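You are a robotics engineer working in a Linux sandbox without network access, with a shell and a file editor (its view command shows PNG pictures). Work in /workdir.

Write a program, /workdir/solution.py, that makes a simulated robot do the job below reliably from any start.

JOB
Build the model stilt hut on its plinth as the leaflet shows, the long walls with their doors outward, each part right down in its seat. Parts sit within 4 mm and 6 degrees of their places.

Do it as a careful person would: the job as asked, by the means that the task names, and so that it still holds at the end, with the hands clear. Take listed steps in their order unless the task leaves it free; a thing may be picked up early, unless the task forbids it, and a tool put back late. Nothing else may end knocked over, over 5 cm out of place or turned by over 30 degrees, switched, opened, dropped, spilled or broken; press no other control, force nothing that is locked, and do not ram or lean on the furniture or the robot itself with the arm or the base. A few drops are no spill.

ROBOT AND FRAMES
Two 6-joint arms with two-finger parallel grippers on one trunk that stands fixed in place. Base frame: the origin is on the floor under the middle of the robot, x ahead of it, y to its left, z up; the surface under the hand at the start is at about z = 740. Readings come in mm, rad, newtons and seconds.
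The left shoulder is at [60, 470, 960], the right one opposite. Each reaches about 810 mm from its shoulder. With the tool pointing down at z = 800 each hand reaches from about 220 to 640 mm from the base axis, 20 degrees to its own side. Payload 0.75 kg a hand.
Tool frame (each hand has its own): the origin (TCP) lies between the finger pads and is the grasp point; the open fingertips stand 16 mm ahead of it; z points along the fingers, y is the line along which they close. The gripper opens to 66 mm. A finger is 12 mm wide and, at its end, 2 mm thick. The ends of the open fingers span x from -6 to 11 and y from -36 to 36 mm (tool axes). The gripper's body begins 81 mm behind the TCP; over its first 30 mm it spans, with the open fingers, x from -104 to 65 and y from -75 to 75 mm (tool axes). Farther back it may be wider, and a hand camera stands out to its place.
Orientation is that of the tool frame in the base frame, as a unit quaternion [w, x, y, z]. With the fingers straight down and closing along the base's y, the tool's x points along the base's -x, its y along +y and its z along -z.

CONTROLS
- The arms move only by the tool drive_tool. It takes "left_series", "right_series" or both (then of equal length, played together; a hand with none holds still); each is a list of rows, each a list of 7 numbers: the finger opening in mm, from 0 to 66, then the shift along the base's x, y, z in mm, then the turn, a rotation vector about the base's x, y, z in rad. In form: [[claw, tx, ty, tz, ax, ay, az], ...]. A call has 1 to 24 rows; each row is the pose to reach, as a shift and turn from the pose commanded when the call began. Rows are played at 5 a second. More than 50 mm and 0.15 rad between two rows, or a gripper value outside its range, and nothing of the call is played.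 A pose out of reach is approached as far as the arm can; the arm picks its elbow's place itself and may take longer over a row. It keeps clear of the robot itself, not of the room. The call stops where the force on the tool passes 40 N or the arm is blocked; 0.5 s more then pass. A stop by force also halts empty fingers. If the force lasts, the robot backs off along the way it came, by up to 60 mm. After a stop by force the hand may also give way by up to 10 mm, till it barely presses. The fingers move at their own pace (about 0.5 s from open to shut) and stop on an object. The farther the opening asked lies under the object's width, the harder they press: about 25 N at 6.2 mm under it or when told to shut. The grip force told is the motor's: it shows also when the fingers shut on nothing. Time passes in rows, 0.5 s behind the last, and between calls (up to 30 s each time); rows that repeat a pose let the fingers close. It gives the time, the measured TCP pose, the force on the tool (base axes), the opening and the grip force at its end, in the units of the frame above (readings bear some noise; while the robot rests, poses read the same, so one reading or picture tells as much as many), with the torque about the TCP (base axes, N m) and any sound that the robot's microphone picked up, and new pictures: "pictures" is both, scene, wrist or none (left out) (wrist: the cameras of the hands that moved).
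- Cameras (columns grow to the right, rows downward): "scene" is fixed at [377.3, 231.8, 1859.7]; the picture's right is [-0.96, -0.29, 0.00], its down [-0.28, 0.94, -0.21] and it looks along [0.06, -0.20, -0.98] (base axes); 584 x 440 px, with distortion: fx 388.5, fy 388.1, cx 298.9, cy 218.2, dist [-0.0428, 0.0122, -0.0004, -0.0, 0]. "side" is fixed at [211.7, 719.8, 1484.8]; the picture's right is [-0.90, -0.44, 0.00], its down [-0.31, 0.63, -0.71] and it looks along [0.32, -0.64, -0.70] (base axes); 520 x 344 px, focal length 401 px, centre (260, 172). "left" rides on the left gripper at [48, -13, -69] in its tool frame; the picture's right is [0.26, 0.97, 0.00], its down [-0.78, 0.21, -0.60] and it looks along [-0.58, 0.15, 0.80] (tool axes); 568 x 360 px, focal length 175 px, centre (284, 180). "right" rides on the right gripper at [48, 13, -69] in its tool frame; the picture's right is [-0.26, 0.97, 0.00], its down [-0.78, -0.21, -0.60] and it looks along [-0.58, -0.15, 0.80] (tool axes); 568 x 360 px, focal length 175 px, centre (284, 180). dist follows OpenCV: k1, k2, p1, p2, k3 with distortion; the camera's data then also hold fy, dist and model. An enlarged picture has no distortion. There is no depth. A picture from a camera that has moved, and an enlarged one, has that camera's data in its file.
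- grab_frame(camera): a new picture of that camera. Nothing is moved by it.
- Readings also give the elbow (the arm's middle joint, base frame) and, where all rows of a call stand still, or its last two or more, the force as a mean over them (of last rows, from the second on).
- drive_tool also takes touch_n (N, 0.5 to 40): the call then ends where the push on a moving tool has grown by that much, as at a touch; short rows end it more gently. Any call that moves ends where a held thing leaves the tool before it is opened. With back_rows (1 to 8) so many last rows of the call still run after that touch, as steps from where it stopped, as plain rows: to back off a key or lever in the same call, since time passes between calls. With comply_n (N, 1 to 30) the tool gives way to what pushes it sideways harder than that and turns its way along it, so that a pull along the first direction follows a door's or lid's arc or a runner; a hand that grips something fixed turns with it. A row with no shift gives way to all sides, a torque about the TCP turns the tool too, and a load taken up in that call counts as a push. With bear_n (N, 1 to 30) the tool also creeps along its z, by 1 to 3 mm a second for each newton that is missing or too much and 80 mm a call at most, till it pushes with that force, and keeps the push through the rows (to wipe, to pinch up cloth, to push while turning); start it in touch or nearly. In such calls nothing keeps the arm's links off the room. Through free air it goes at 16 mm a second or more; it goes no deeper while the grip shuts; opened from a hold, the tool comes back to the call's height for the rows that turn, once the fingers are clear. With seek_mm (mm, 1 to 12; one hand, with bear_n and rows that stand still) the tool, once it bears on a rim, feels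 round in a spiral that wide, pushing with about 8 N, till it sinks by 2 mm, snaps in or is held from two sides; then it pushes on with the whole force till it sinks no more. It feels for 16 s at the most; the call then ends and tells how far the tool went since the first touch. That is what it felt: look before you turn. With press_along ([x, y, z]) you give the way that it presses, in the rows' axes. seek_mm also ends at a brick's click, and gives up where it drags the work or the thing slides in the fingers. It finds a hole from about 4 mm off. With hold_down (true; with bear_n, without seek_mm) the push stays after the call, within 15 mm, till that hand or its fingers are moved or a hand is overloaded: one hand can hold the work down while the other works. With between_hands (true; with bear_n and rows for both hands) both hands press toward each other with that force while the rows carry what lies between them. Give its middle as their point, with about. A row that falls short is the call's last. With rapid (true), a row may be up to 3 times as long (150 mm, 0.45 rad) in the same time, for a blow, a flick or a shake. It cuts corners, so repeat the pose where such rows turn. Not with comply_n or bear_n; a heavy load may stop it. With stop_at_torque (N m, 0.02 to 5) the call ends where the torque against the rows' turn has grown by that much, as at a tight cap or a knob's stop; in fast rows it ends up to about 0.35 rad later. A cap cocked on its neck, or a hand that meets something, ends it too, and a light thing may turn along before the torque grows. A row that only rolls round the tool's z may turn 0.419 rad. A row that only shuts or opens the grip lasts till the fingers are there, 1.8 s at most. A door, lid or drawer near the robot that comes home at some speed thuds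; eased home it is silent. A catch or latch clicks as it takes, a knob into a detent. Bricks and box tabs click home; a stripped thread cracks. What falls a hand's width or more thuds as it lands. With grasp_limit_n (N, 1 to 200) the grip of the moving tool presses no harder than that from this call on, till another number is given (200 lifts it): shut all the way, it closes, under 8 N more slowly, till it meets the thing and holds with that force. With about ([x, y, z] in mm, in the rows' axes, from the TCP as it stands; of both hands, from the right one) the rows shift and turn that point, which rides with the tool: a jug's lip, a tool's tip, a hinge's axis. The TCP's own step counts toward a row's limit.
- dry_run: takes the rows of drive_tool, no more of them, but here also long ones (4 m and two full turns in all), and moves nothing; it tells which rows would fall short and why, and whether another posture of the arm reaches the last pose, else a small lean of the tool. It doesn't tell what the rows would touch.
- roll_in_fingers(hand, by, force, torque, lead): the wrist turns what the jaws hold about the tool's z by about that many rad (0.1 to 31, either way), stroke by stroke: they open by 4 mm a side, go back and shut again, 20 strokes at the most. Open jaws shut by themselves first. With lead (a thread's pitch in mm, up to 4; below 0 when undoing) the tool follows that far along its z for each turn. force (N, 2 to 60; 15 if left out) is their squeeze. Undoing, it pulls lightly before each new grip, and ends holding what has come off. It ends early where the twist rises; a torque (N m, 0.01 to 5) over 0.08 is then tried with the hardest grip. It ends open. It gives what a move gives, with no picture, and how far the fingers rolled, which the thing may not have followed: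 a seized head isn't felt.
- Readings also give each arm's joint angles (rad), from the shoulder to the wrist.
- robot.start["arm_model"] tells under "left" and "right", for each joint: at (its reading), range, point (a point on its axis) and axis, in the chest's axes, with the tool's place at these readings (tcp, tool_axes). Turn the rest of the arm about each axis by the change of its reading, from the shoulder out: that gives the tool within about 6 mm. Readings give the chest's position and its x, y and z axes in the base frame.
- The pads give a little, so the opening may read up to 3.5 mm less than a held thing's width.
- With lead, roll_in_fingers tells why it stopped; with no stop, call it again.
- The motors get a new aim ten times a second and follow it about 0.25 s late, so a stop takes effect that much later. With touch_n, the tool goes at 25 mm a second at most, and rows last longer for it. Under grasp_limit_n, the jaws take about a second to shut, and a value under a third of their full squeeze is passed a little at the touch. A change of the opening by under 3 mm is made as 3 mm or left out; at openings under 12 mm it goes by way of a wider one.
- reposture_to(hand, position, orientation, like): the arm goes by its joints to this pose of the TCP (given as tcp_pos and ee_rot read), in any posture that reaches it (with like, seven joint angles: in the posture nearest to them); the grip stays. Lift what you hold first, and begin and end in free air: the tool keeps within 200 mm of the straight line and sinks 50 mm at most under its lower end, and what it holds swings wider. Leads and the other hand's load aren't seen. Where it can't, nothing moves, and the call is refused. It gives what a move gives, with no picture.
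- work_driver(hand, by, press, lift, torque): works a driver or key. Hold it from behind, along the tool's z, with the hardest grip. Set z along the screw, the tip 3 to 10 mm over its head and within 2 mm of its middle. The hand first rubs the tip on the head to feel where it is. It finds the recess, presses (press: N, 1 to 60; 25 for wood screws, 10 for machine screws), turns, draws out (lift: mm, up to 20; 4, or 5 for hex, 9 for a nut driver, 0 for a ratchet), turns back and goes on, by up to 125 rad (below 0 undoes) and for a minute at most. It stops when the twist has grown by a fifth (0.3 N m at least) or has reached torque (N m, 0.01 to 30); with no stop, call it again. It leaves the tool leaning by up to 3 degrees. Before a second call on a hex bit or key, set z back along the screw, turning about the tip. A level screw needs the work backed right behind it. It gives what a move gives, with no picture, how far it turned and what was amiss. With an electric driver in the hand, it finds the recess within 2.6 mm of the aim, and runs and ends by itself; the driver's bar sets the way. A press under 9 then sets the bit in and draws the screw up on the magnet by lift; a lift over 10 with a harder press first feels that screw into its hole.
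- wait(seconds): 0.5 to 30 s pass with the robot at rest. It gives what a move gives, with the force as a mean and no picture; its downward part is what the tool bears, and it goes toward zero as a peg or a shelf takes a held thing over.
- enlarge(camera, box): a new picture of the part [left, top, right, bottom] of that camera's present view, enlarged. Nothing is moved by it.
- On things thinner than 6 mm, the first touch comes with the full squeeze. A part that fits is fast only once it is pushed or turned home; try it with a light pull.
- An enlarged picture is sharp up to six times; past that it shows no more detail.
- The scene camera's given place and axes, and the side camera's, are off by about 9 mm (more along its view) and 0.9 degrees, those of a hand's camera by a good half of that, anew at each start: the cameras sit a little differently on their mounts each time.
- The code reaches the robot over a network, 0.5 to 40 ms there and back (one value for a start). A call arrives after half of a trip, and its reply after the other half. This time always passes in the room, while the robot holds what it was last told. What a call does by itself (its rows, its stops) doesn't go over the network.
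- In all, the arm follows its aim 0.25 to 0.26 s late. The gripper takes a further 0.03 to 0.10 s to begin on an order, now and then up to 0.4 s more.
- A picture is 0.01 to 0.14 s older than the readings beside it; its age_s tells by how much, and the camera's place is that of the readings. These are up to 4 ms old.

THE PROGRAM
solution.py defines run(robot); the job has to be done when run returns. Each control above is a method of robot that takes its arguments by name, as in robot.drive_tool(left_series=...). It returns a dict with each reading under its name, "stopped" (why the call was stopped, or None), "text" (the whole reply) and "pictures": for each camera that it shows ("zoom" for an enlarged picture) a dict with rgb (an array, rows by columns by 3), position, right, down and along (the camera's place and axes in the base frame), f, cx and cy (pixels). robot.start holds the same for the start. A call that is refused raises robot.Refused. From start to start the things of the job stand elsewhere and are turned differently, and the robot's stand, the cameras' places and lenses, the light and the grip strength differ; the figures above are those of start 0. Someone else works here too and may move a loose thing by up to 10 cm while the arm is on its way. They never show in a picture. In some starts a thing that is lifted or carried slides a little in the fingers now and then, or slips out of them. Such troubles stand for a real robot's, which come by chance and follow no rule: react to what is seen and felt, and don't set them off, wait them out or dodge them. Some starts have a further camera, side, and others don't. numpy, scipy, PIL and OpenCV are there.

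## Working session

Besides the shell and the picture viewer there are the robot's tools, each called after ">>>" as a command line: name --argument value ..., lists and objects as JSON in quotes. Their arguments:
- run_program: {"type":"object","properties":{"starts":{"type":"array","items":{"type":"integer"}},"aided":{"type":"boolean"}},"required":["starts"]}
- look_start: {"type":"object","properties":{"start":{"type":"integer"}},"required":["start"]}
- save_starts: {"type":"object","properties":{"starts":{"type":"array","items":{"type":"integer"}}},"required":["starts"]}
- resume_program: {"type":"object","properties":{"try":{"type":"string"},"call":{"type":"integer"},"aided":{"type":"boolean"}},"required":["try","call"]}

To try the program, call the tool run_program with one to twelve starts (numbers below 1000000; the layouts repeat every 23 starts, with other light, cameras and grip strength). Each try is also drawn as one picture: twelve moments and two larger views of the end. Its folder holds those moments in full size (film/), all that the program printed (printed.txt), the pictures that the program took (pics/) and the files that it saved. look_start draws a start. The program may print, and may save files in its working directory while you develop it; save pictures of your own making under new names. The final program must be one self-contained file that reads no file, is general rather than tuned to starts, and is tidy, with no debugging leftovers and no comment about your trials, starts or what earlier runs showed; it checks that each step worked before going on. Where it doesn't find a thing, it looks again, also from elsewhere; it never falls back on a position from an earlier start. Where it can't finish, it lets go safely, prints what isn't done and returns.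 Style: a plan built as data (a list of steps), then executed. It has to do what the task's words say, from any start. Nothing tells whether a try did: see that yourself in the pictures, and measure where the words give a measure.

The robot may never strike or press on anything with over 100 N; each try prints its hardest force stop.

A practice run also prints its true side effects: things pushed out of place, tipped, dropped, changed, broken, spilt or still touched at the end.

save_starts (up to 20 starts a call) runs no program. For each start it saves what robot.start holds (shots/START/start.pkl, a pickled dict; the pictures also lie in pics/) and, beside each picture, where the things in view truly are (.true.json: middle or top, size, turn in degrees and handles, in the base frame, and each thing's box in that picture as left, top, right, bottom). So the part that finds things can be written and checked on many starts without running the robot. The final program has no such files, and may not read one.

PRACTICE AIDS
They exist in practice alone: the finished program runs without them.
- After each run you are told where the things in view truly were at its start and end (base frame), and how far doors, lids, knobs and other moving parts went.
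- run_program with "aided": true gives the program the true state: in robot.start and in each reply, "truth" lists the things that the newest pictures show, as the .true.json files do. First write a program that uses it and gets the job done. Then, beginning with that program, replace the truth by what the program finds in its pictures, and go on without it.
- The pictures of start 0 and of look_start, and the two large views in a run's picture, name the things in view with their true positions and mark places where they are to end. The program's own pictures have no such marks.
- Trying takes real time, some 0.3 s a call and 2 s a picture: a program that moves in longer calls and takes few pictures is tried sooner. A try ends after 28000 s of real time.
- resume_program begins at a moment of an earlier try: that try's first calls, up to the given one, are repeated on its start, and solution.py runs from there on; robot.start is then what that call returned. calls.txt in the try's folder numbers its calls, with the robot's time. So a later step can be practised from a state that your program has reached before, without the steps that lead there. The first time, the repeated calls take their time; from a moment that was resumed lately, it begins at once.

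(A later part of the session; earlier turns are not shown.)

```bash
cd /workdir && cat dev/m3_kit.py dev/m6_arm.py
```

```text
from m2_solid import *
# ---------------------------------------------------------------- the kit (mm; each part stands on z = 0)

TABLE_Z = 740.0
PLINTH_TOP, SOCKET_DEPTH = 24.1, 18.0
HUT_X, HUT_Y = -4.5, 27.5
SPAN, HALF_BAY, RAIL_X = 42.1, 28.6, 79.3
STILT_TOP, BEAM_TOP, DECK_TOP, WALL_TOP, RIB_TOP = 66.0, 13.7, 7.7, 49.8, 46.0
FLAG_SOCKET = (-87.6, -80.8)
BOAT_PEGS, STAIR_PEGS = [(39.9, -70.6), (71.9, -70.6)], [(-24.6, -42.7), (-24.6, -70.8)]
STAIRS_AT = (-24.6, -62.8)
BOTH = (-1, 1)


def peg(x, y, foot, top):
    return turned(x, y, [(foot, 8.0), (top - 2.3, 8.0), (top, 5.3)], "peg")


def hole(x, y, z, diameter):
    return patch(circle(x, y, diameter), z + 0.02, "hole")


def plinth_solids():
    shore = [(110, 12.5), (83.2, -0.1), (57.2, -32.5), (13.45, -44.8), (-6, -73.2), (0.8, -102.5)]
    sockets = [(HUT_X + i * SPAN, HUT_Y + j * SPAN) for i in BOTH for j in BOTH] + [FLAG_SOCKET]
    return ([box(-110, 110, -102.5, 102.5, 0, PLINTH_TOP, "sand")]
            + [patch([(110, -102.5)] + bay, PLINTH_TOP, "water") for bay in (shore[:3], shore[2:])]
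            + [hole(x, y, PLINTH_TOP, 14.5) for x, y in sockets]
            + [peg(x, y, PLINTH_TOP, PLINTH_TOP + 7) for x, y in BOAT_PEGS + STAIR_PEGS])


def stilt_solids():
    return [turned(0, 0, [(0, 11.2), (2.3, 13.9), (STILT_TOP, 13.9)], "dark"), peg(0, 0, STILT_TOP, 77)]


def beam_solids():
    return ([box(-8.95, 8.95, -56.6, 56.6, 0, BEAM_TOP, "dark")] + [hole(0, s * SPAN, BEAM_TOP, 8.7) for s in BOTH]
            + [peg(0, s * HALF_BAY, BEAM_TOP, 29.4) for s in BOTH])


def deck_solids():
    return ([box(-88.2, 88.2, -28.15, 28.15, 0, DECK_TOP, "deck")] + [hole(s * SPAN, 0, DECK_TOP, 8.7) for s in BOTH]
            + [peg(s * RAIL_X, 0, DECK_TOP, 15.05) for s in BOTH])


def wall_solids():
    face = 7.05
    solids = [box(-53.9, 53.9, -face, face, 0, WALL_TOP, "wall"),
              panel(1, -face, -9.8, 9.8, 0.4, 39.4, "white"), panel(1, -face, -7.4, 7.4, 0.4, 36.9, "frame", 2)]
    for s in BOTH:
        solids += [peg(s * HALF_BAY, 0, WALL_TOP, 57.3),
                   box(s * 30.7, s * 34.4, face, 10.55, 0, RIB_TOP, "rib"),
                   box(s * 49.85, s * 53.3, face, 10.55, 0, RIB_TOP, "rib"),
                   panel(1, -face, s * 18.4, s * 45.5, 17.1, 37.8, "frame"),
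                   panel(1, -face, s * 24.7, s * 39.15, 17.1, 37.8, "white", 2),
                   panel(1, -face, s * 26.6, s * 37.25, 19.0, 35.9, "pane", 3)]
    return solids


def end_solids():
    return [box(-6.95, 6.95, -20.65, 20.65, 0, 49, "white")] + [panel(0, s * 6.95, -9, 9, 17.2, 37.3, "frame") for s in BOTH]


def railing_solids():
    posts = [box(-2.25, 2.25, y - 2.25, y + 2.25, 7.6, 24.1, "shaded") for y in (0, 17.1, -17.1, 40.3, -40.3, 52.4, -52.4)]
    return ([box(-5.85, 5.85, -55, 55, 24.1, 31.8, "white"), box(-8, 8, -55, 55, 0, 7.6, "shaded")]
            + [hole(0, s * HALF_BAY, 7.6, 8.7) for s in BOTH] + posts)


def roof_solids():
    gable = [(-47.2, 0), (47.2, 0), (47.2, 8.7), (6.8, 33.9), (-6.8, 33.9), (-47.2, 8.7)]
    return [Solid([[(s * 27.85, y, z) for y, z in gable] for s in BOTH], "red"), box(-27.6, 27.6, -6.8, 6.8, 33.9, 44.4, "red")]


def boat_solids():
    side = [(1, 0), (0.74, 0.68), (0.44, 1), (-0.44, 1), (-0.74, 0.68)]
    hull = [(s * 45.9 * a, s * 13 * b) for s in BOTH for a, b in side]
    return [Solid([ring(hull, 0), ring(hull, 14.1)], "blue", round_=True), box(-13.8, 13.8, -7.8, 7.8, 14.1, 23.2, "white")]


def stairs_solids():
    return [box(-15, 15, -30.2 + 8.66 * i, 30.2, 9.87 * i, 9.87 * (i + 1), "deck") for i in range(7)]


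def flag_solids():
    pennant = Solid([[(-3, s, 93.4), (-3, s, 109), (-29.9, s, 101.2)] for s in BOTH], "green", berth=2.5)
    return [turned(0, 0, [(0, 11.2), (2.3, 13.8), (60.6, 13.8), (68.9, 6.6)], "white"), turned(0, 0, [(68.9, 6.6), (111.9, 6.6)], "white"), pennant]


def rack_solids():
    return [box(-110.25, 110.25, -22.05, 22.05, 0, 17.7, "rack")] + [hole(46 * i, 0, 17.7, 15.7) for i in range(-2, 3)]


def leaflet_solids():
    board = [(0, 2.5), (3, 0.5), (153, 259), (150, 261)]
    return [Solid([[(x, s * 212, z) for x, z in board] for s in BOTH], "paper")]


def table_solids():
    return [box(-300, 300, -600, 600, -25, 0, "table")]


SHAPES = {name: Shape(make()) for name, make in dict(
    plinth=plinth_solids, rack=rack_solids, stilt=stilt_solids, beam=beam_solids, deck=deck_solids, wall=wall_solids,
    end=end_solids, railing=railing_solids, roof=roof_solids, boat=boat_solids, stairs=stairs_solids,
    flag=flag_solids, leaflet=leaflet_solids, table=table_solids).items()}
TWOFOLD = {"rack", "stilt", "beam", "deck", "end", "railing", "roof", "boat"}
KIT = dict(deck=2, roof=2, beam=2, wall=2, stairs=1, boat=1, railing=2, end=2, flag=1, stilt=4)
RACK_FLOOR = 4.0
SIDES, ENDS, TOP = [(1, 0, 0), (-1, 0, 0)], [(0, 1, 0), (0, -1, 0)], [(0, 0, 1)]
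OTHER_FACES = dict(
    stilt=SIDES[:1], flag=[(math.cos(a * DEG), math.sin(a * DEG), 0) for a in (-101, -54, 0, 54, 101)], beam=SIDES + ENDS,
    deck=[(0, 0.3, 1)], wall=ENDS + SIDES, end=SIDES + ENDS + TOP, railing=SIDES + ENDS + TOP, boat=ENDS + TOP,
    roof=SIDES + [(0, 1, 1), (0, -1, 1)], stairs=SIDES + [(0, 1, 0), (0, -1, 1)])


def resting(shape, down):
    """The pose in which a shape rests on the table, on the firm face of its hull that looks most nearly this way."""
    normals, offsets = shape.hull[:, :3], shape.hull[:, 3]
    feet = shape.centre - normals * (normals @ shape.centre + offsets)[:, None]
    firm = shape.hull[(feet @ normals.T + offsets).max(1) < 0.01]
    face = firm[np.argmax(firm[:, :3] @ down)]
    return pose((0, 0, TABLE_Z - face[3]), Rotation.align_vectors([-UP], [face[:3]])[0].as_matrix())


STANDING = upright(0, 0, TABLE_Z)
RESTS = {kind: [STANDING] + [resting(SHAPES[kind], down) for down in faces] for kind, faces in OTHER_FACES.items()}


class Seat:
    """A part's place on the plinth, how deep it sinks into it, and the seats that guide it at points (x, y).

    On its way down the part passes gates: a height and the play along x and y there."""

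    def __init__(self, label, kind, x, y, z, depth, guides=(), yaw=0.0):
        self.label, self.kind, self.depth, self.guides = label, kind, depth, guides
        self.place, self.part, self.spare = upright(x, y, z, yaw), None, min(depth - 4.5, 38.0)
        self.tippy, self.push = kind == "railing", dict(railing=3.0, end=4.0).get(kind, 6.5)
        self.gates = [(depth, (9.0, 0.9)), (RIB_TOP, (0.8, 9.0))] if kind == "end" else [(depth, (1.4, 1.4))]
        self.top = max(s.corners[:, 2].max() for s in SHAPES[kind].solids if (s.corners[:, :2].min(0) * s.corners[:, :2].max(0) < 0).all())
        turns = 24 if kind == "stilt" else 2 if kind in TWOFOLD else 1
        self.variants = [self.place @ upright(0, 0, 0, 2 * math.pi * i / turns) for i in range(turns)]


def leaflet_stages():
    """The seats, grouped and ordered as the leaflet's steps."""
    across, along = {-1: "left", 1: "right"}, {-1: "front", 1: "back"}
    foot = PLINTH_TOP - SOCKET_DEPTH
    floor = foot + STILT_TOP + BEAM_TOP + DECK_TOP
    at = lambda x, y: (HUT_X + x, HUT_Y + y)
    stilts = {(i, j): Seat(f"{along[j]} {across[i]} stilt", "stilt", *at(i * SPAN, j * SPAN), foot, SOCKET_DEPTH)
              for i in BOTH for j in BOTH}
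    beams = {i: Seat(f"{across[i]} beam", "beam", *at(i * SPAN, 0), foot + STILT_TOP, 11.0,
                     [(stilts[i, j], at(i * SPAN, j * SPAN)) for j in BOTH]) for i in BOTH}
    on_beams = lambda j: [(beams[i], at(i * SPAN, j * HALF_BAY)) for i in BOTH]
    decks = {j: Seat(f"{along[j]} deck board", "deck", *at(0, j * HALF_BAY), floor - DECK_TOP, 15.7, on_beams(j)) for j in BOTH}
    walls = {j: Seat(f"{along[j]} long wall", "wall", *at(0, j * HALF_BAY), floor, 8.0, on_beams(j), (j + 1) * math.pi / 2)
             for j in BOTH}
    between = lambda guides, x: [(guides[j], at(x, j * HALF_BAY)) for j in BOTH]
    ends = [Seat(f"{across[i]} end wall", "end", *at(i * SPAN, 0), floor, WALL_TOP, between(walls, i * SPAN)) for i in BOTH]
    railings = [Seat(f"{across[i]} railing", "railing", *at(i * RAIL_X, 0), floor, 7.35, between(decks, i * RAIL_X)) for i in BOTH]
    roofs = [Seat(f"{across[i]} roof half", "roof", *at(i * HALF_BAY, 0), floor + WALL_TOP, 7.5, between(walls, i * HALF_BAY))
             for i in BOTH]
    yard = [Seat("boat", "boat", *np.mean(BOAT_PEGS, 0), PLINTH_TOP, 7.0), Seat("stairs", "stairs", *STAIRS_AT, PLINTH_TOP, 7.0)]
    flag = [Seat("flagpole", "flag", *FLAG_SOCKET, foot, SOCKET_DEPTH)]
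    return [list(stilts.values()), list(beams.values()), list(decks.values()), list(walls.values()), ends, railings, roofs, yard, flag]


CLEARING = Shape([box(-110, 110, -110, 110, 0, 50, "table", drawn=False)])
SWEPT = Shape([box(-120, 120, -113, 113, 0, 50, "table", drawn=False)])
HANDOVER = Body("handover", Shape([box(250, 420, -130, 130, 0, 50, "table", drawn=False)]), STANDING)
PLATFORM = Body("platform", Shape([box(-300, 195, -620, 620, 700, 838, "black", drawn=False)]), np.eye(4))


class Relief:
    """The height of all that stands on the table, on a grid of millimetres."""

    def __init__(self, bodies, low=(100, -760), size=(880, 1520)):
        self.low, self.grown = np.array(low), {0: np.full(size, TABLE_Z, np.float32)}
        for body in bodies:
            world = body.world
            for solid in body.shape.solids:
                if not solid.paint:
                    self.raise_by(solid, world)

    def raise_by(self, solid, world):
        corners, height = apply(world, solid.corners)[:, :2] - self.low, self.grown[0]
        ends = corners.min(0) - solid.berth, corners.max(0) + 1 + solid.berth
        first, last = (np.clip(np.rint(end), 0, height.shape).astype(int) for end in ends)
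        x, y = np.meshgrid(*(np.arange(a, b, dtype=np.float32) + c for a, b, c in zip(first, last, self.low)), indexing="ij")
        top, bottom = np.full(x.shape, np.inf), np.full(x.shape, -np.inf)
        normals = solid.normals @ world[:3, :3].T
        for normal, offset in zip(normals, solid.offsets + solid.berth * np.hypot(normals[:, 0], normals[:, 1])):
            level = (offset + normal @ world[:3, 3] - normal[0] * x - normal[1] * y) / math.copysign(max(abs(normal[2]), 1e-6), normal[2])
            top, bottom = (np.minimum(top, level), bottom) if math.copysign(1, normal[2]) > 0 else (top, np.maximum(bottom, level))
        cells = height[first[0]:last[0], first[1]:last[1]]
        cells[top >= bottom] = np.maximum(cells, top)[top >= bottom]

    def heights(self, points, margin):
        """The greatest height within a margin round each point."""
        pitch = 1 if margin < 9 else 4
        if margin not in self.grown:
            cells = cv2.dilate(self.grown[0], np.ones((pitch, pitch)))[pitch // 2::pitch, pitch // 2::pitch]
            self.grown[margin] = cv2.dilate(cells, cv2.getStructuringElement(cv2.MORPH_ELLIPSE, (2 * (margin // pitch) + 1,) * 2))
        height = self.grown[margin]
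        x, y = (np.clip(((points[..., i] - self.low[i] + 0.5) / pitch).astype(np.int32), 0, height.shape[i] - 1) for i in (0, 1))
        return height[x, y]

    def lift(self, points, margin, over):
        """By how much each cloud of points has to rise to keep a margin sideways and another one upward."""
        return (self.heights(points, margin) + over - points[..., 2]).max(-1)

    def overhang(self, shape, place):
        """How far the weight of a shape at a place hangs outside the points at which it is borne."""
        points = apply(place, shape.start)
        gaps = points[:, 2] - self.heights(points, 4)
        borne = cv2.convexHull(points[gaps < max(gaps.min(), 0) + 5, :2].astype(np.float32))
        return max(-cv2.pointPolygonTest(borne, apply(place, shape.centre)[:2].tolist(), True), 0)
from m5_find import *
# ---------------------------------------------------------------- one arm

UPPER_ARM, FOREARM, HAND_LENGTH = np.array([59.4, 0, 300]), 300.1, 199.9
LOWEST = np.array([-3.05, -1.815, 0.46, -3.05, -1.83, -3.05])
HIGHEST = np.array([3.05, 1.22, 3.1, 3.05, 2.2, 3.05])
WIDEST = 66.0
STIFFNESS = 1000 * np.array([43.0, 265, 227, 10, 37, 10.4])


def finger_shape(side):
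    mirrored = lambda outline, z: [(x, side * y, z) for x, y in outline]
    tip = mirrored(rectangle(-2.6, 7.3, 0.2, 1.75), 16)
    root = [(-16.1, 3.8), (15.9, 2.0), (15.5, 19.2), (-13.3, 19.2)]
    behind = [mirrored(rectangle(-18, 18, 0, 22), -22), mirrored(rectangle(-26, 26, 0, 42), -81)]
    return Shape([Solid([tip, mirrored(root, -24)], "black", round_=True), Solid(behind, "black", drawn=False)])


class Kinematics:
    """Joint angles to tool poses and back, in the frame of the shoulder."""

    def __init__(self, side):
        self.sign = -side

    def links(self, q):
        s = self.sign
        upper = rot_z(s * q[0]) @ rot_y(q[1])
        fore = upper @ rot_y(q[2])
        wrist = fore @ rot_z(s * q[3])
        tool = wrist @ rot_y(q[4]) @ rot_z(s * q[5])
        elbow = upper @ UPPER_ARM
        centre = elbow + FOREARM * fore[:, 2]
        axes = np.array([s * UP, upper[:, 1], upper[:, 1], s * fore[:, 2], wrist[:, 1], s * tool[:, 2]])
        return pose(centre + HAND_LENGTH * tool[:, 2], tool), axes, np.array([0 * UP, 0 * UP, elbow, centre, centre, centre])

    def forward(self, q):
        return self.links(q)[0]

    def jacobian(self, q):
        tool, axes, pivots = self.links(q)
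        return np.vstack([np.cross(axes, tool[:3, 3] - pivots).T, axes.T])

    def loads(self, q):
        """The moment of the arm's weight about each joint, as the hand's weight times so many millimetres."""
        tool, axes, pivots = self.links(q)
        levers = 0.6 * (pivots[3] - pivots) + (pivots[3] + tool[:3, 3]) / 2 - pivots
        levers[:2] += 0.5 * pivots[2]
        return axes[:, 1] * levers[:, 0] - axes[:, 0] * levers[:, 1]

    def backward(self, tools):
        """Joint angles for tool poses (... x 4 x 4); out of reach, the elbow's lies under its range."""
        centre = tools[..., :3, 3] - HAND_LENGTH * tools[..., :3, 2]
        upper, crook = norm(UPPER_ARM), math.atan2(UPPER_ARM[0], UPPER_ARM[2])
        cosine = (np.square(centre).sum(-1) - upper ** 2 - FOREARM ** 2) / (2 * upper * FOREARM)
        bend = np.arccos(np.clip(cosine, -1, 1))
        swing = np.arctan2(centre[..., 1], centre[..., 0])
        lift = (np.arctan2(np.hypot(centre[..., 0], centre[..., 1]), centre[..., 2])
                - np.arctan2(FOREARM * np.sin(bend), upper + FOREARM * np.cos(bend)) - crook)
        c, s, pitch = np.cos(swing), np.sin(swing), lift + bend + crook
        fore = np.stack([np.stack([c * np.cos(pitch), s * np.cos(pitch), -np.sin(pitch)], -1), np.stack([-s, c, 0 * c], -1),
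                         np.stack([c * np.sin(pitch), s * np.sin(pitch), np.cos(pitch)], -1)], -2)
        w = fore @ tools[..., :3, :3]
        return np.stack([self.sign * swing, lift, bend + crook, self.sign * np.arctan2(w[..., 1, 2], w[..., 0, 2]),
                         np.arccos(np.clip(w[..., 2, 2], -1, 1)), self.sign * np.arctan2(w[..., 2, 1], -w[..., 2, 0])], -1)


class Calibration:
    """The true joint zeros, shoulder pose and camera mount, fitted to where the hand camera saw itself."""

    SPREAD = np.r_[[0.008] * 3, [0.03] * 3, 14, 14, 1.5, 0.005, 0.005, 0.009, [5.0] * 3, [0.007] * 3]

    def __init__(self, kinematics, shoulder, mount):
        self.kinematics, self.given_shoulder, self.given_mount = kinematics, shoulder, mount
        self.sightings, self.covariance = [], np.diag(self.SPREAD ** 2)
        self.adopt(np.zeros(18))

    def adopt(self, errors):
        self.errors, self.zero = errors, errors[:6]
        self.shoulder, self.mount = self.given_shoulder @ nudge(errors[6:12]), self.given_mount @ nudge(errors[12:])

    def tool(self, q):
        return self.shoulder @ self.kinematics.forward(q + self.zero)

    def joints(self, tools):
        return self.kinematics.backward(inverse(self.shoulder) @ tools) - self.zero

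    def camera(self, q):
        """The camera's pose and how its twist depends on the errors; for q None, its pose on the tool."""
        if q is None:
            return self.mount, np.eye(18)[12:]
        tool, axes, pivots = self.kinematics.links(q + self.zero)
        camera = tool @ self.mount
        turning = lambda axes, pivots: np.c_[np.cross(axes, camera[:3, 3] - pivots) @ camera[:3, :3], axes @ camera[:3, :3]]
        slope = np.vstack([turning(axes, pivots), np.c_[camera[:3, :3], np.zeros((3, 3))], turning(np.eye(3), 0), np.eye(6)])
        return self.shoulder @ camera, slope.T

    def doubt(self, q):
        slope = self.camera(q)[1]
        return slope @ self.covariance @ slope.T

    def learn(self, q, seen, covariance):
        self.sightings = self.sightings[:8] + self.sightings[8:][-40:] + [(q, seen, np.linalg.inv(covariance))]
        for rounds in range(3):
            information = np.diag(self.SPREAD ** -2.0)
            pull = -information @ self.errors
            for q, seen, weight in self.sightings:
                camera, slope = self.camera(q)
                miss = twist_between(camera, seen)
                weight = weight / (1 + miss @ weight @ miss / 20 * (rounds > 0))
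                information, pull = information + slope.T @ weight @ slope, pull + slope.T @ weight @ miss
            self.covariance = np.linalg.inv(information)
            self.adopt(self.errors + self.covariance @ pull)


class Slack:
    """How far each joint's command has to lead it, either way, before it moves.

    Sag and friction grow with a joint's load; the rest is learnt on the way, as six middles and six half widths."""

    SAG, FRICTION = np.array([0, -23.5, -20, -70, -50, 0]) / 1e6, np.array([0, 13.5, 11, 0, 0, 0]) / 1e6
    JERK = np.array([0.0018, 0.0013, 0.0018, 0.0016, 0.0014, 0.0018])

    def __init__(self, kinematics):
        self.kinematics = kinematics
        self.state = np.r_[np.zeros(6), 0.0025, 0.002, 0.001, 0.002, 0.0025, 0.002]
        self.covariance = np.diag([0.006 ** 2] * 6 + [0.0015 ** 2] * 6)

    def band(self, q):
        loads = self.kinematics.loads(q)
        return self.state[:6] + self.SAG * loads, np.maximum(self.state[6:] + self.FRICTION * abs(loads), 0.001)

    def leads(self, q, ways, present):
        """The leads that move joints these ways; the others keep their present ones, short of moving."""
        middle, half = self.band(q)
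        return np.where(ways, middle + ways * half, np.clip(present, middle - 0.85 * half, middle + 0.85 * half))

    def loosen(self, q, change):
        """Grows the doubt with a change of the commands, as the pose that the motors aim at wanders."""
        jacobian = self.kinematics.jacobian(q)
        aim, turn = np.linalg.inv(jacobian), norm(change[:5])
        wander = np.repeat([min(0.045 * norm(jacobian[:3] @ change), 2.0), 1e-4 * min(norm(jacobian[3:] @ change), 0.3)], 3)
        self.covariance[:6, :6] += aim * wander @ aim.T
        self.covariance += np.diag([0.0008 ** 2 + (0.002 * turn) ** 2] * 6 + [0.00002 ** 2 + (0.0002 * turn) ** 2] * 6)

    def learn(self, q, ways, lag, moved):
        """Takes in by how much the joints lagged behind their commands at the end of a move."""
        went = abs(moved) > 0.002
        ways = np.where(went, np.sign(moved), ways)
        for j in sorted(np.flatnonzero(ways), key=lambda j: not went[j]):
            row, miss = np.eye(12)[j] + ways[j] * np.eye(12)[6 + j], (lag - self.leads(q, ways, lag))[j]
            if went[j] or miss * ways[j] > 0:
                gain = self.covariance @ row / (row @ self.covariance @ row + self.JERK[j] ** 2)
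                self.state += gain * miss
                self.covariance -= went[j] * np.outer(gain, row @ self.covariance)


class Arm:
    def __init__(self, robot, name):
        self.robot, self.name, self.side = robot, name, 1 if name == "left" else -1
        self.kinematics = Kinematics(self.side)
        self.slack, self.shoulder = Slack(self.kinematics), pose((60, 470 * self.side, 960))
        self.command, self.opening, self.astray = self.read_pose(robot.start), WIDEST, True
        mount = inverse(self.command) @ camera_pose(robot.start["pictures"][name])
        self.truth = Calibration(self.kinematics, self.shoulder, mount)
        self.hand, self.bias = Frame(np.eye(4)), np.eye(4)
        self.camera = Frame(mount, self.hand)
        self.fingers = [Body("finger", finger_shape(s), np.eye(4), self.hand) for s in BOTH]
        self.read(robot.start)

    def read_pose(self, reply):
        w, x, y, z = reply[self.name + "_ee_rot"]
        return pose(reply[self.name + "_tcp_pos"], Rotation.from_quat([x, y, z, w]).as_matrix())

    def read(self, reply):
        """Takes the joint angles from a reply, refined by the finer reading of the tool's place."""
        q = np.delete(reply[self.name + "_joint angles"], 2)
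        miss = gap_between(self.shoulder @ self.kinematics.forward(q), self.read_pose(reply))
        weight = 1 / np.array([0.1] * 3 + [0.0013] * 3)
        slope = self.kinematics.jacobian(q) * weight[:, None]
        self.q = q + np.linalg.solve(slope.T @ slope + np.eye(6) / 0.0007 ** 2, slope.T @ (miss * weight))
        self.width, self.reply = reply[self.name + "_grip_width"], reply
        self.update()

    def update(self):
        self.hand.local, self.camera.local = self.truth.tool(self.q) @ self.bias, self.truth.mount
        for side, finger in zip(BOTH, self.fingers):
            finger.local = pose((0, side * self.width / 2, 0))

    def joints(self, tools):
        return self.truth.joints(tools @ inverse(self.bias))

    @property
    def commanded(self):
        return self.kinematics.backward(inverse(self.shoulder) @ self.command)

    def send(self, commands, **options):
        """Plays joint commands as rows, with more rows between those that lie too far apart."""
        tools, last = [], self.commanded
        self.slack.loosen(commands[-1], commands[-1] - last)
        for q in commands:
            gap = gap_between(self.kinematics.forward(last), self.kinematics.forward(q))
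            count = math.ceil(max(norm(gap[:3]) / 44, norm(gap[3:]) / 0.13, 0.1))
            tools += [self.shoulder @ self.kinematics.forward(step) for step in np.linspace(last, q, count + 1)[1:]]
            last = q
        while tools:
            batch, tools = tools[:24], tools[24:]
            rows = [[float(self.opening), *map(float, gap_between(self.command, tool))] for tool in batch]
            reply = self.robot.drive_tool(**{self.name + "_series": rows}, **options)
            self.read(reply)
            self.command = batch[-1]
            if reply["stopped"]:
                self.command, self.astray = self.shoulder @ self.kinematics.forward(self.q + self.slack.band(self.q)[0]), True
                return reply["stopped"]
        return None

    def follow(self, path, learn=True, hold=0):
        """Moves through joint angles, each joint's command leading it by its slack."""
        start, at, turned_at, ways, present, commands = self.q, self.q, self.q, np.zeros(6), self.commanded - self.q, []
        for q in path:
            moving = abs(q - at) > 0.0007
            turned_at = np.where(moving & (ways * (q - at) < 0), at, turned_at)
            ways, at = np.where(moving, np.sign(q - at), ways), np.where(moving, q, at)
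            commands.append(q + self.slack.leads(q, ways, present))
        stopped = self.send(commands + [commands[-1]] * hold)
        if learn and not stopped:
            moved = np.where(turned_at == start, self.q - start, (at - turned_at) * (abs(at - turned_at) > 0.015))
            self.slack.learn(self.q, ways, commands[-1] - self.q, moved)
        return stopped

    def creep(self, goal, point, care, learn=True):
        """One short step toward a pose, by only those joints whose jerk costs less than it gains; care weighs the misses."""
        now, slope = self.hand.world, self.kinematics.jacobian(self.q + self.truth.zero)
        slope[:3] += np.cross(slope[3:].T, now[:3, :3] @ point).T
        miss = np.r_[apply(goal, point) - apply(now, point), gap_between(now, goal)[3:]] * care
        slope, present, options = slope * care[:, None], self.commanded - self.q, []
        for used in itertools.product((0, 1), repeat=6):
            step = np.linalg.lstsq(slope * used, miss, rcond=None)[0] * used
            crossing = self.slack.leads(self.q, np.sign(step), present) - present
            jerks = used * (np.square(self.slack.JERK) + np.square(0.08 * crossing))
            options.append((np.square(miss - slope @ step).sum() + np.square(slope).sum(0) @ jerks, step))
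        step = min(options, key=lambda option: option[0])[1]
        return self.follow([self.q + step], learn) if step.any() else None

    def repost(self, q):
        """Goes to a posture by the robot's own means, after which the commanded pose is known exactly."""
        tool, self.astray = self.shoulder @ self.kinematics.forward(q), False
        x, y, z, w = Rotation.from_matrix(tool[:3, :3]).as_quat()
        self.read(self.robot.reposture_to(hand=self.name, position=tool[:3, 3].tolist(), orientation=[w, x, y, z],
                                          like=np.insert(q, 2, 0).tolist()))
        self.command = tool
```

```bash
cd /workdir && cat dev/m8_plan.py
```

```text
from m7_site import *
# ---------------------------------------------------------------- room for the hand

FINGER_RINGS = [(16, -2.6, 7.3, 0.2, 1.75), (-24, -16.1, 16.5, 0.2, 19.5), (-52, -27, 27, 0.2, 29), (-78, -25, 25, 0.2, 39)]
REACH = 597.0
SPARE_ANGLE = np.array([0.07, 0.04, 0.07, 0.07, 0.07, 0.07])


def skin(x0, x1, y0, y1, z0, z1, pitch):
    """Points all over a box."""
    lines = [np.linspace(a, b, math.ceil(abs(b - a) / pitch) + 1) for a, b in ((x0, x1), (y0, y1), (z0, z1))]
    points = np.stack(np.meshgrid(*lines), -1).reshape(-1, 3)
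    on_face = ((points == (x0, y0, z0)) | (points == (x1, y1, z1)))[:, :2 + (z0 != z1)]
    return points[on_face.any(1)]


def finger_points():
    rings, heights = np.array(FINGER_RINGS[::-1]), (16, 13, 9, 5, 0, -5, -11, -17, -24, -31, -38, -45, -52, -60, -69, -78)
    one = np.vstack([skin(*(np.interp(z, rings[:, 0], column) for column in rings.T[1:]), z, z, 6 - z / 12) for z in heights])
    return np.vstack([one, one * (1, -1, 1)])


def palm_points(side):
    boxes = [(-32, 28, -79, 79, -108, -78), (28, 64, -13 * side - 13, -13 * side + 13, -97, -70),
             (-112, -58, -27, 27, -139, -99), (-58, 22, -34, 34, -139, -108), (-34, 34, -38, 38, -235, -139)]
    return np.vstack([skin(*b, 16 if b[5] > -139 else 25) for b in boxes])


FINGER_POINTS, PALM_POINTS = finger_points(), {side: palm_points(side) for side in BOTH}


def placed_fingers(tools, openings):
    apart = np.sign(FINGER_POINTS[:, 1:2]) * (np.reshape(openings, (-1, 1)) / 2 * tools[:, :3, 1])[:, None]
    return placed(tools, FINGER_POINTS) + apart


def forearms(arm, tools):
    """Points along the forearm for each tool pose."""
    wrist, lift = tools[:, :3, 3] - HAND_LENGTH * tools[:, :3, 2], arm.truth.joints(tools)[:, 1:2]
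    outward, (a, _, b) = unit((wrist - arm.shoulder[:3, 3]) * (1, 1, 0)), UPPER_ARM
    elbow = arm.shoulder[:3, 3] + outward * (a * np.cos(lift) + b * np.sin(lift)) + UP * (b * np.cos(lift) - a * np.sin(lift))
    return np.linspace(wrist, elbow, 10, axis=1)


def hand_lift(relief, arm, tools, openings, margin):
    """By how much a hand has to rise from each pose to keep a margin from everything."""
    return np.max([relief.lift(placed_fingers(tools, openings), margin, 1.0), relief.lift(forearms(arm, tools), 44, 45),
                   relief.lift(placed(tools, PALM_POINTS[arm.side]), 8 if margin < 4 else 12, 2 + margin)], axis=0)


def strain(arm, tools, caution=1.0):
    """The cost of tool poses to an arm: infinite out of reach, high near the ends of the joints' ranges."""
    q = arm.truth.joints(tools) + arm.truth.zero
    room = np.minimum(q - LOWEST, HIGHEST - q)
    room[..., 4] = np.minimum(room[..., 4], q[..., 4] - 0.15)
    wrist = tools[..., :2, 3] - HAND_LENGTH * tools[..., :2, 2] - arm.shoulder[:2, 3]
    cost = 1.5 * np.exp(-np.maximum(room, 0) / 0.17).sum(-1) + 0.5 * (np.arccos(np.clip(-tools[..., 2, 2], -1, 1)) / (45 * DEG)) ** 2
    return np.where((room > caution * SPARE_ANGLE).all(-1) & (np.linalg.norm(wrist, axis=-1) > 170), cost, np.inf)


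def raised(tools, heights):
    tools = tools.copy()
    tools[..., 2, 3] += heights
    return tools


def lifted(arm, tool, height):
    """A tool pose raised, and drawn toward the shoulder as far as it takes to keep it in reach."""
    tool = raised(tool, height)
    wrist = tool[:3, 3] - HAND_LENGTH * tool[:3, 2] - arm.truth.shoulder[:3, 3]
    excess = norm(wrist[:2]) - math.sqrt(REACH ** 2 - wrist[2] ** 2)
    return shifted(tool, -max(excess, 0) * unit(wrist * (1, 1, 0)))


def rate_tools(arm, relief, tools, openings, rise, spare=0.0, caution=1.0):
    """Costs of tool poses that the hand has to leave straight upward, and how far above each it may have to stay."""
    keys = np.round(np.c_[tools.reshape(-1, 16), openings] + 0.00123, 2)
    first, back = np.unique(keys, axis=0, return_index=True, return_inverse=True)[1:]
    tools, openings, back = tools[first], np.minimum(openings[first], WIDEST), back.ravel()
    cost, lift = np.maximum(strain(arm, tools, caution), strain(arm, raised(tools, rise), caution)), np.zeros(len(tools))
    rows = np.flatnonzero(np.isfinite(cost))
    extra = np.full(len(tools), np.inf)
    for margin, penalty in ((0, 4.0), (1, 2.5), (2, 1.2), (4, 0.4), (7, 0.0))[2 * (caution == 1):]:
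        needed = np.maximum(hand_lift(relief, arm, tools[rows], openings[rows], margin), 0)
        rows, needed = rows[needed <= spare], needed[needed <= spare]
        price = penalty + 0.5 * (needed > 0) + 1.5 * needed / max(spare, 1)
        better = price < extra[rows]
        extra[rows[better]], lift[rows[better]] = price[better], needed[better]
    return (cost + extra)[back], lift[back]


# ---------------------------------------------------------------- grasps

TILTS = np.array([0, 12, 23, 32, 40, 46, 51, 57]) * DEG
PAD = np.array([(2.35 + x - 0.06 * (16 - z), 0, z) for z in np.arange(-5, 16, 2.0) for x in np.arange(-11, 12, 2.0)
                if abs(x) < 5 + 0.28 * (16 - z)])
TIP, PAD_MIDDLE, DRAWN_BACK = np.array([2.35, 0, 16]), np.array([1.5, 0, 7]), pose((0, 0, -45))


def grip(axis, x, y, z, yaw=0.0, at=(0, 0)):
    """A box of a part whose two faces across this axis take the finger pads."""
    low, high = np.array([(-r, r) if np.isscalar(r) else r for r in (x, y, z)], float).T
    return upright(*at, 0, yaw) @ pose((low + high) / 2), (high - low) / 2, axis


GRIPS = dict(
    plinth=[grip(1, 4.5, 4, (PLINTH_TOP, PLINTH_TOP + 7), i * 30 * DEG, at) for i in range(6) for at in BOAT_PEGS + STAIR_PEGS],
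    stilt=[grip(1, 5.6, 6.95, (22, 66), i * 15 * DEG) for i in range(12)],
    flag=[grip(1, 5.6, 6.9, (22, 60), i * 15 * DEG) for i in range(12)],
    beam=[grip(0, 8.95, 45, (0, BEAM_TOP))] + [grip(2, 8.95, y, (0, BEAM_TOP)) for y in (22, (34, 56.6), (-56.6, -34))],
    deck=[grip(1, 60, 28.15, (0, DECK_TOP))],
    wall=[grip(1, 29, 7.05, (0, WALL_TOP))] + [grip(2, x, 7.05, (0, WALL_TOP)) for x in (22, (34, 53.9), (-53.9, -34))]
    + [grip(1, x, (-7.05, 10.55), (0, 46)) for x in ((42, 53.9), (-53.9, -42))],
    end=[grip(axis, 6.95, 20.65, (0, 49)) for axis in range(3)],
    railing=[grip(0, 5.85, 45, (24.1, 31.8)), grip(2, 5.85, 45, (0, 31.8)), grip(0, 8, 45, (0, 7.6))],
    roof=[grip(1, 27.6, 6.8, (33.9, 44.4)), grip(0, 27.85, 14, (0, 29)), grip(2, 27.6, 6.8, (0, 44.4))],
    boat=[grip(1, 20, 13, (0, 14.1)), grip(0, 13.8, 7.8, (14.1, 23.2)), grip(2, 13.8, 7.8, (0, 23.2))],
    stairs=[grip(0, 15, (-13, 30.2), (0, 29.6)), grip(0, 15, (4.5, 30.2), (20, 49.3))]
    + [grip(1, 15, (-30.2 + 8.66 * i, 30.2), (9.87 * i + 2.5, 9.87 * (i + 1))) for i in range(2, 7)])


def poses_of(positions, rotations):
    poses = np.tile(np.eye(4), (len(positions), 1, 1))
    poses[:, :3, :3], poses[:, :3, 3] = rotations, positions
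    return poses


def on_faces(kind, rest, centre, half, axis):
    """Tool poses with the pads on two faces of a resting part, with their widths and costs."""
    level = unit(np.cross(centre[:3, axis], UP))
    down = np.cross(centre[:3, axis], level)
    length, height = abs(np.array([level, down]) @ centre[:3, :3]) @ half
    bites = sorted({min(bite, 2 * height - 1.2) for bite in (9, 15, 24, 38)})
    steps = (-3, 0, 3) if length < 4 else np.linspace(-1, 1, 2 * int(length // 11) + 1) * (length - 7) * (length >= 11)
    for tilt, way in itertools.product(np.union1d(-TILTS, TILTS), BOTH):
        closing = way * centre[:3, axis]
        ahead = math.sin(tilt) * level + math.cos(tilt) * down
        rotation = np.array([np.cross(closing, ahead), closing, ahead]).T
        lowest = rotation @ TIP @ down + 5 * abs(rotation[:, 0] @ down)
        tools = poses_of([centre[:3, 3] + (step - rotation @ (2, 0, 8) @ level) * level + (bite - height - lowest) * down
                          for step in steps for bite in bites], rotation)
        pads = placed(tools, PAD)
        on = (abs(placed(inverse(centre), pads)) <= half + 1e-6).all(-1)
        area = 4.0 * on.sum(1)
        touch = (pads * on[..., None]).sum(1) / (on.sum(1)[:, None] + 1e-9)
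        lever = np.linalg.norm(touch - apply(rest, SHAPES[kind].centre), axis=1)
        cost = 70 / (area + 1) + (lever / 36) ** 2
        yield tools[area > 30], np.full(len(tools), 2 * half[axis])[area > 30], cost[area > 30]


def clear_of_itself(kind, place, tools, openings):
    """Whether the hand can come down on a part at a place and leave it upward, for tool poses in the part's frame."""
    part, tools = Body(kind, SHAPES[kind], place), place @ tools
    relief = Relief([part], np.rint(part.middle[:2] - 120), (240, 240))
    return (relief.lift(placed_fingers(tools, openings), 0, 0.5) < 0) & (relief.lift(placed(tools, PALM_POINTS[1]), 8, 4) < 0)


def under_pennant(place, tools, openings):
    """Whether the fingers pass under the pennant of a flagpole at a place, and are free to rise once they are drawn back."""
    pennant = SHAPES["flag"].solids[-1]
    apart = (placed_fingers(tools, openings) @ pennant.normals.T - pennant.offsets).max(-1).min(-1)
    return (apart > 6) & clear_of_itself("flag", place, tools @ DRAWN_BACK, openings)


class Grasps:
    """Ways to hold a part: tool poses in its frame, widths, costs and the tool poses in which the fingers close."""

    def __init__(self, kind, tools, widths, costs, entries=None):
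        self.kind, self.tools, self.widths, self.costs = kind, tools, widths, costs
        self.entries = tools if entries is None else entries

    @classmethod
    def of(cls, kind, rests, slant=0.2):
        """The grasps from above on a part in any of these resting poses, on faces that slant no more than so much."""
        found = [(inverse(rest) @ tools, widths, costs) for rest in rests for centre, half, axis in GRIPS[kind]
                 if abs((rest @ centre)[2, axis]) < slant for tools, widths, costs in on_faces(kind, rest, rest @ centre, half, axis)]
        return cls(kind, *(np.concatenate(column) for column in zip((np.zeros((0, 4, 4)), [], []), *found)))

    def __len__(self):
        return len(self.tools)

    def some(self, rows):
        return Grasps(self.kind, self.tools[rows], self.widths[rows], self.costs[rows], self.entries[rows])

    def priced(self, extra):
        return Grasps(self.kind, self.tools, self.widths, self.costs + extra, self.entries).some(np.isfinite(extra))

    def joined(self, others):
        columns = zip(*((g.tools, g.widths, g.costs, g.entries) for g in [self, *others]))
        return Grasps(self.kind, *map(np.concatenate, columns))

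    def varied(self):
        """The cheapest grasp of each orientation."""
        order = np.argsort(self.costs)
        firsts = np.unique(np.round(self.tools[order, :3, :3] + 0.00123, 2), axis=0, return_index=True)[1]
        return self.some(order[np.sort(firsts)[:60]])

    def suited(self, rest, slant=0.2, back_out=False):
        """Those that can take the part or put it down in this resting pose, leaving it upward or, if they may, backward."""
        heights = (rest @ self.tools)[:, 2]
        level = self.some((abs(heights[:, 1]) < slant) & (heights[:, 2] < -math.cos(62 * DEG)))
        clear = clear_of_itself(self.kind, rest, level.tools, level.widths + 2.4 + 24 * abs((rest @ level.tools)[:, 2, 1]))
        return level.some(clear | (back_out and under_pennant(rest, level.tools, level.widths + 17)))

    def askew(self, place, lean, twist):
        """The narrow ones, begun with the hand leaning across the part or twisted; the closing fingers draw it into line."""
        narrow = self.some(self.widths < (20 if twist else 30))
        tools = place @ narrow.tools
        turned = np.array([rot_z(twist) @ rot(lean * unit(np.cross(r[:, 1], UP))) @ r for r in tools[:, :3, :3]]).reshape(-1, 3, 3)
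        entries = inverse(place) @ poses_of(tools[:, :3, 3] + (tools[:, :3, :3] - turned) @ PAD_MIDDLE, turned)
        askew = Grasps(self.kind, narrow.tools, narrow.widths, narrow.costs + 1 + 5 * abs(lean) + 5 * abs(twist), entries)
        return askew.some(clear_of_itself(self.kind, place, entries, narrow.widths + 9 + 18 * abs(twist)))


POINTINGS = np.array([rot_z(heading * DEG) @ rot_y(math.pi - tilt * DEG) @ rot_z(roll * DEG) for tilt in (0, 15, 28, 40)
                      for heading in range(0, 360, 20 if tilt else 360) for roll in range(0, 360, 30)])


def pointing_at(point):
    """Tool poses of many orientations with the shut fingertips at a point."""
    return poses_of(point - POINTINGS @ TIP, POINTINGS)
```

```bash
cd /workdir && cat dev/br2.sh dev/brief.sh dev/t42.py dev/peek.py dev/replay.py dev/runner.py; grep -n "STEP" runs/054_start131/log.txt | head -40
```

```text
#!/bin/bash
bash dev/brief.sh runs/$1 $2 $3 | sed -E "s/\| (left|right) joints[^|]*//g; s/drive_tool//g; s/ cost [0-9.]*//g; s/ tilt [0-9.]*//g; s/ t [0-9.]+//g; s/\|TROUBLE the [a-z]+ has slipped out of the fingers//g; s/\| rests [^|]*//g; s/(seated [0-9.]+) \[[^]]*\]/\1/g; s/([0-9]{2,3})\.[0-9]+/\1/g; s/ +/ /g"
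#!/bin/bash
# brief.sh rundir [first step] [last step] : short view of the log
grep -E "^==|^STEP|rests|seated|pressed|Error|TROUBLE|line [0-9]+|^!|refuted|gone" $1/log.txt | sed -E 's/ at \[[^]]*\]//; s/ guides \[\]//; s/ lift 0.0//; s/\[ +/[/g; s/ +\]/]/g; s/\| t:.*//' | cut -c1-150 | awk -v a=${2:-0} -v b=${3:-99} '/^STEP/{s=$2; if(s>=a&&s<=b) printf "\n%s c%s",$2,$NF;next} s>=a&&s<=b {gsub(/ +/," "); printf " |%s",$0} END{print ""}'
"rows of one call as tool positions"
import sys,json; sys.path.insert(0,'/workdir/dev')
from m6_arm import *
np.set_printoptions(suppress=True,precision=1,linewidth=220)
for l in open('runs/%s/calls.jsonl'%sys.argv[1]):
    n,k,a,r,st=json.loads(l)
    if str(n) in sys.argv[2:]:
        for name in ('left','right'):
            if name+'_series' in a:
                c=np.array(st[name]['command'])
                for i,row in enumerate(a[name+'_series']):
                    R=rot(row[4:])@c[:3,:3]; print(n,name,i+1,row[0],c[:3,3]+row[1:4],R[:,2].round(2).tolist(),R[:,1].round(2).tolist())
                print(r['t'],r['stopped'],r[name+'_tcp_pos'],r[name+'_grip_width'],r[name+'_finger_force'],r[name+'_contact_force'])
def run(robot):
    t=robot.grab_frame(camera='scene')['truth']; t=t['things'] if isinstance(t,dict) else t
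    print('; '.join('%s %s y%s t%s z%s'%(x['name'][-9:],[int(v) for v in x['centre']],int(x['yaw']),x['tilt'],[int(v) for v in x['foot_top_z']]) for x in t if x['centre'][2]>800))
"re-sends the recorded calls of a run and prints how the seated things truly move"
import json, numpy as np
def run(robot):
    cfg=json.load(open('/workdir/dev/cfg.json')); last={}; first=None
    for l in open('/workdir/runs/%s/calls.jsonl'%cfg['run']):
        n,k,a,r,st=json.loads(l)
        if not cfg['from']<n<=cfg['to'] or k!='drive_tool': continue
        rep=robot.drive_tool(**a); name=next(x for x in a if x.endswith('_series'))[:-7]
        t=robot.grab_frame(camera='scene')['truth']; t=t['things'] if isinstance(t,dict) else t
        if first is None: first=1; json.dump(t,open('truth0.json','w'))
        out=[]; cnt={}
        for th in t:
            i=cnt[th['name']]=cnt.get(th['name'],0)+1; key=th['name'].split()[-1][:4]+th['name'][0]+str(i)
            v=np.r_[th['centre'],th['tilt']].astype(float)
            if key in last and abs(v-last[key]).max()>cfg.get('eps',0.6): out.append('%s %s'%(key,np.round(v-last[key],1).tolist())); last[key]=v
            last.setdefault(key,v)
        print(n,np.round(rep[name+'_tcp_pos'],1).tolist(),np.round(np.array(rep[name+'_tcp_pos'])-r[name+'_tcp_pos'],1).tolist(),rep[name+'_grip_width'],'THUD'*('thud' in rep['text']),'; '.join(out))
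import sys; sys.path.insert(0,'/workdir/dev')
from m11_build import *
import harness, traceback, os, json
def run(robot):
    cfg=json.load(open('/workdir/dev/cfg.json'))
    robot=harness.Counting(robot); first=0
    if robot.start['t']>0:
        first=cfg['step']; b,robot.n=harness.load(robot,'/workdir/runs/%s/ck%02d.pkl'%(cfg['run'],first))
    else: b=Builder(robot)
    robot.builder=b; robot.chaos=cfg.get('chaos')
    plan=make_plan(b)
    for i,step in list(enumerate(plan))[first:cfg.get('last',99)]:
        harness.save(robot,(b,robot.n),'ck%02d.pkl'%i); note('STEP',i,step.title.replace(' ','_')[-12:],'call',robot.n)
        try:
            if not carry_out(b,step): note('TROUBLE gave up'); print('gave up',step.title); carry_out(b,plan[-1]); break
        except Exception: note(traceback.format_exc()); print('crash'); break
1:STEP 0 er_the_table call 0
16:STEP 1 and_truly_is call 10
29:STEP 2 and_truly_is call 27
42:STEP 3 ll_the_parts call 45
62:STEP 4 within_reach call 66
63:STEP 5 _parts_ready call 66
64:STEP 6 rt_1_(stilt) call 66
124:STEP 7 rt_2_(stilt) call 114
191:STEP 8 rt_3_(stilt) call 161
252:STEP 9 rt_4_(stilt) call 207
316:STEP 10 art_5_(beam) call 253
371:STEP 11 art_6_(beam) call 298
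431:STEP 12 art_7_(deck) call 346
489:STEP 13 art_8_(deck) call 394
```

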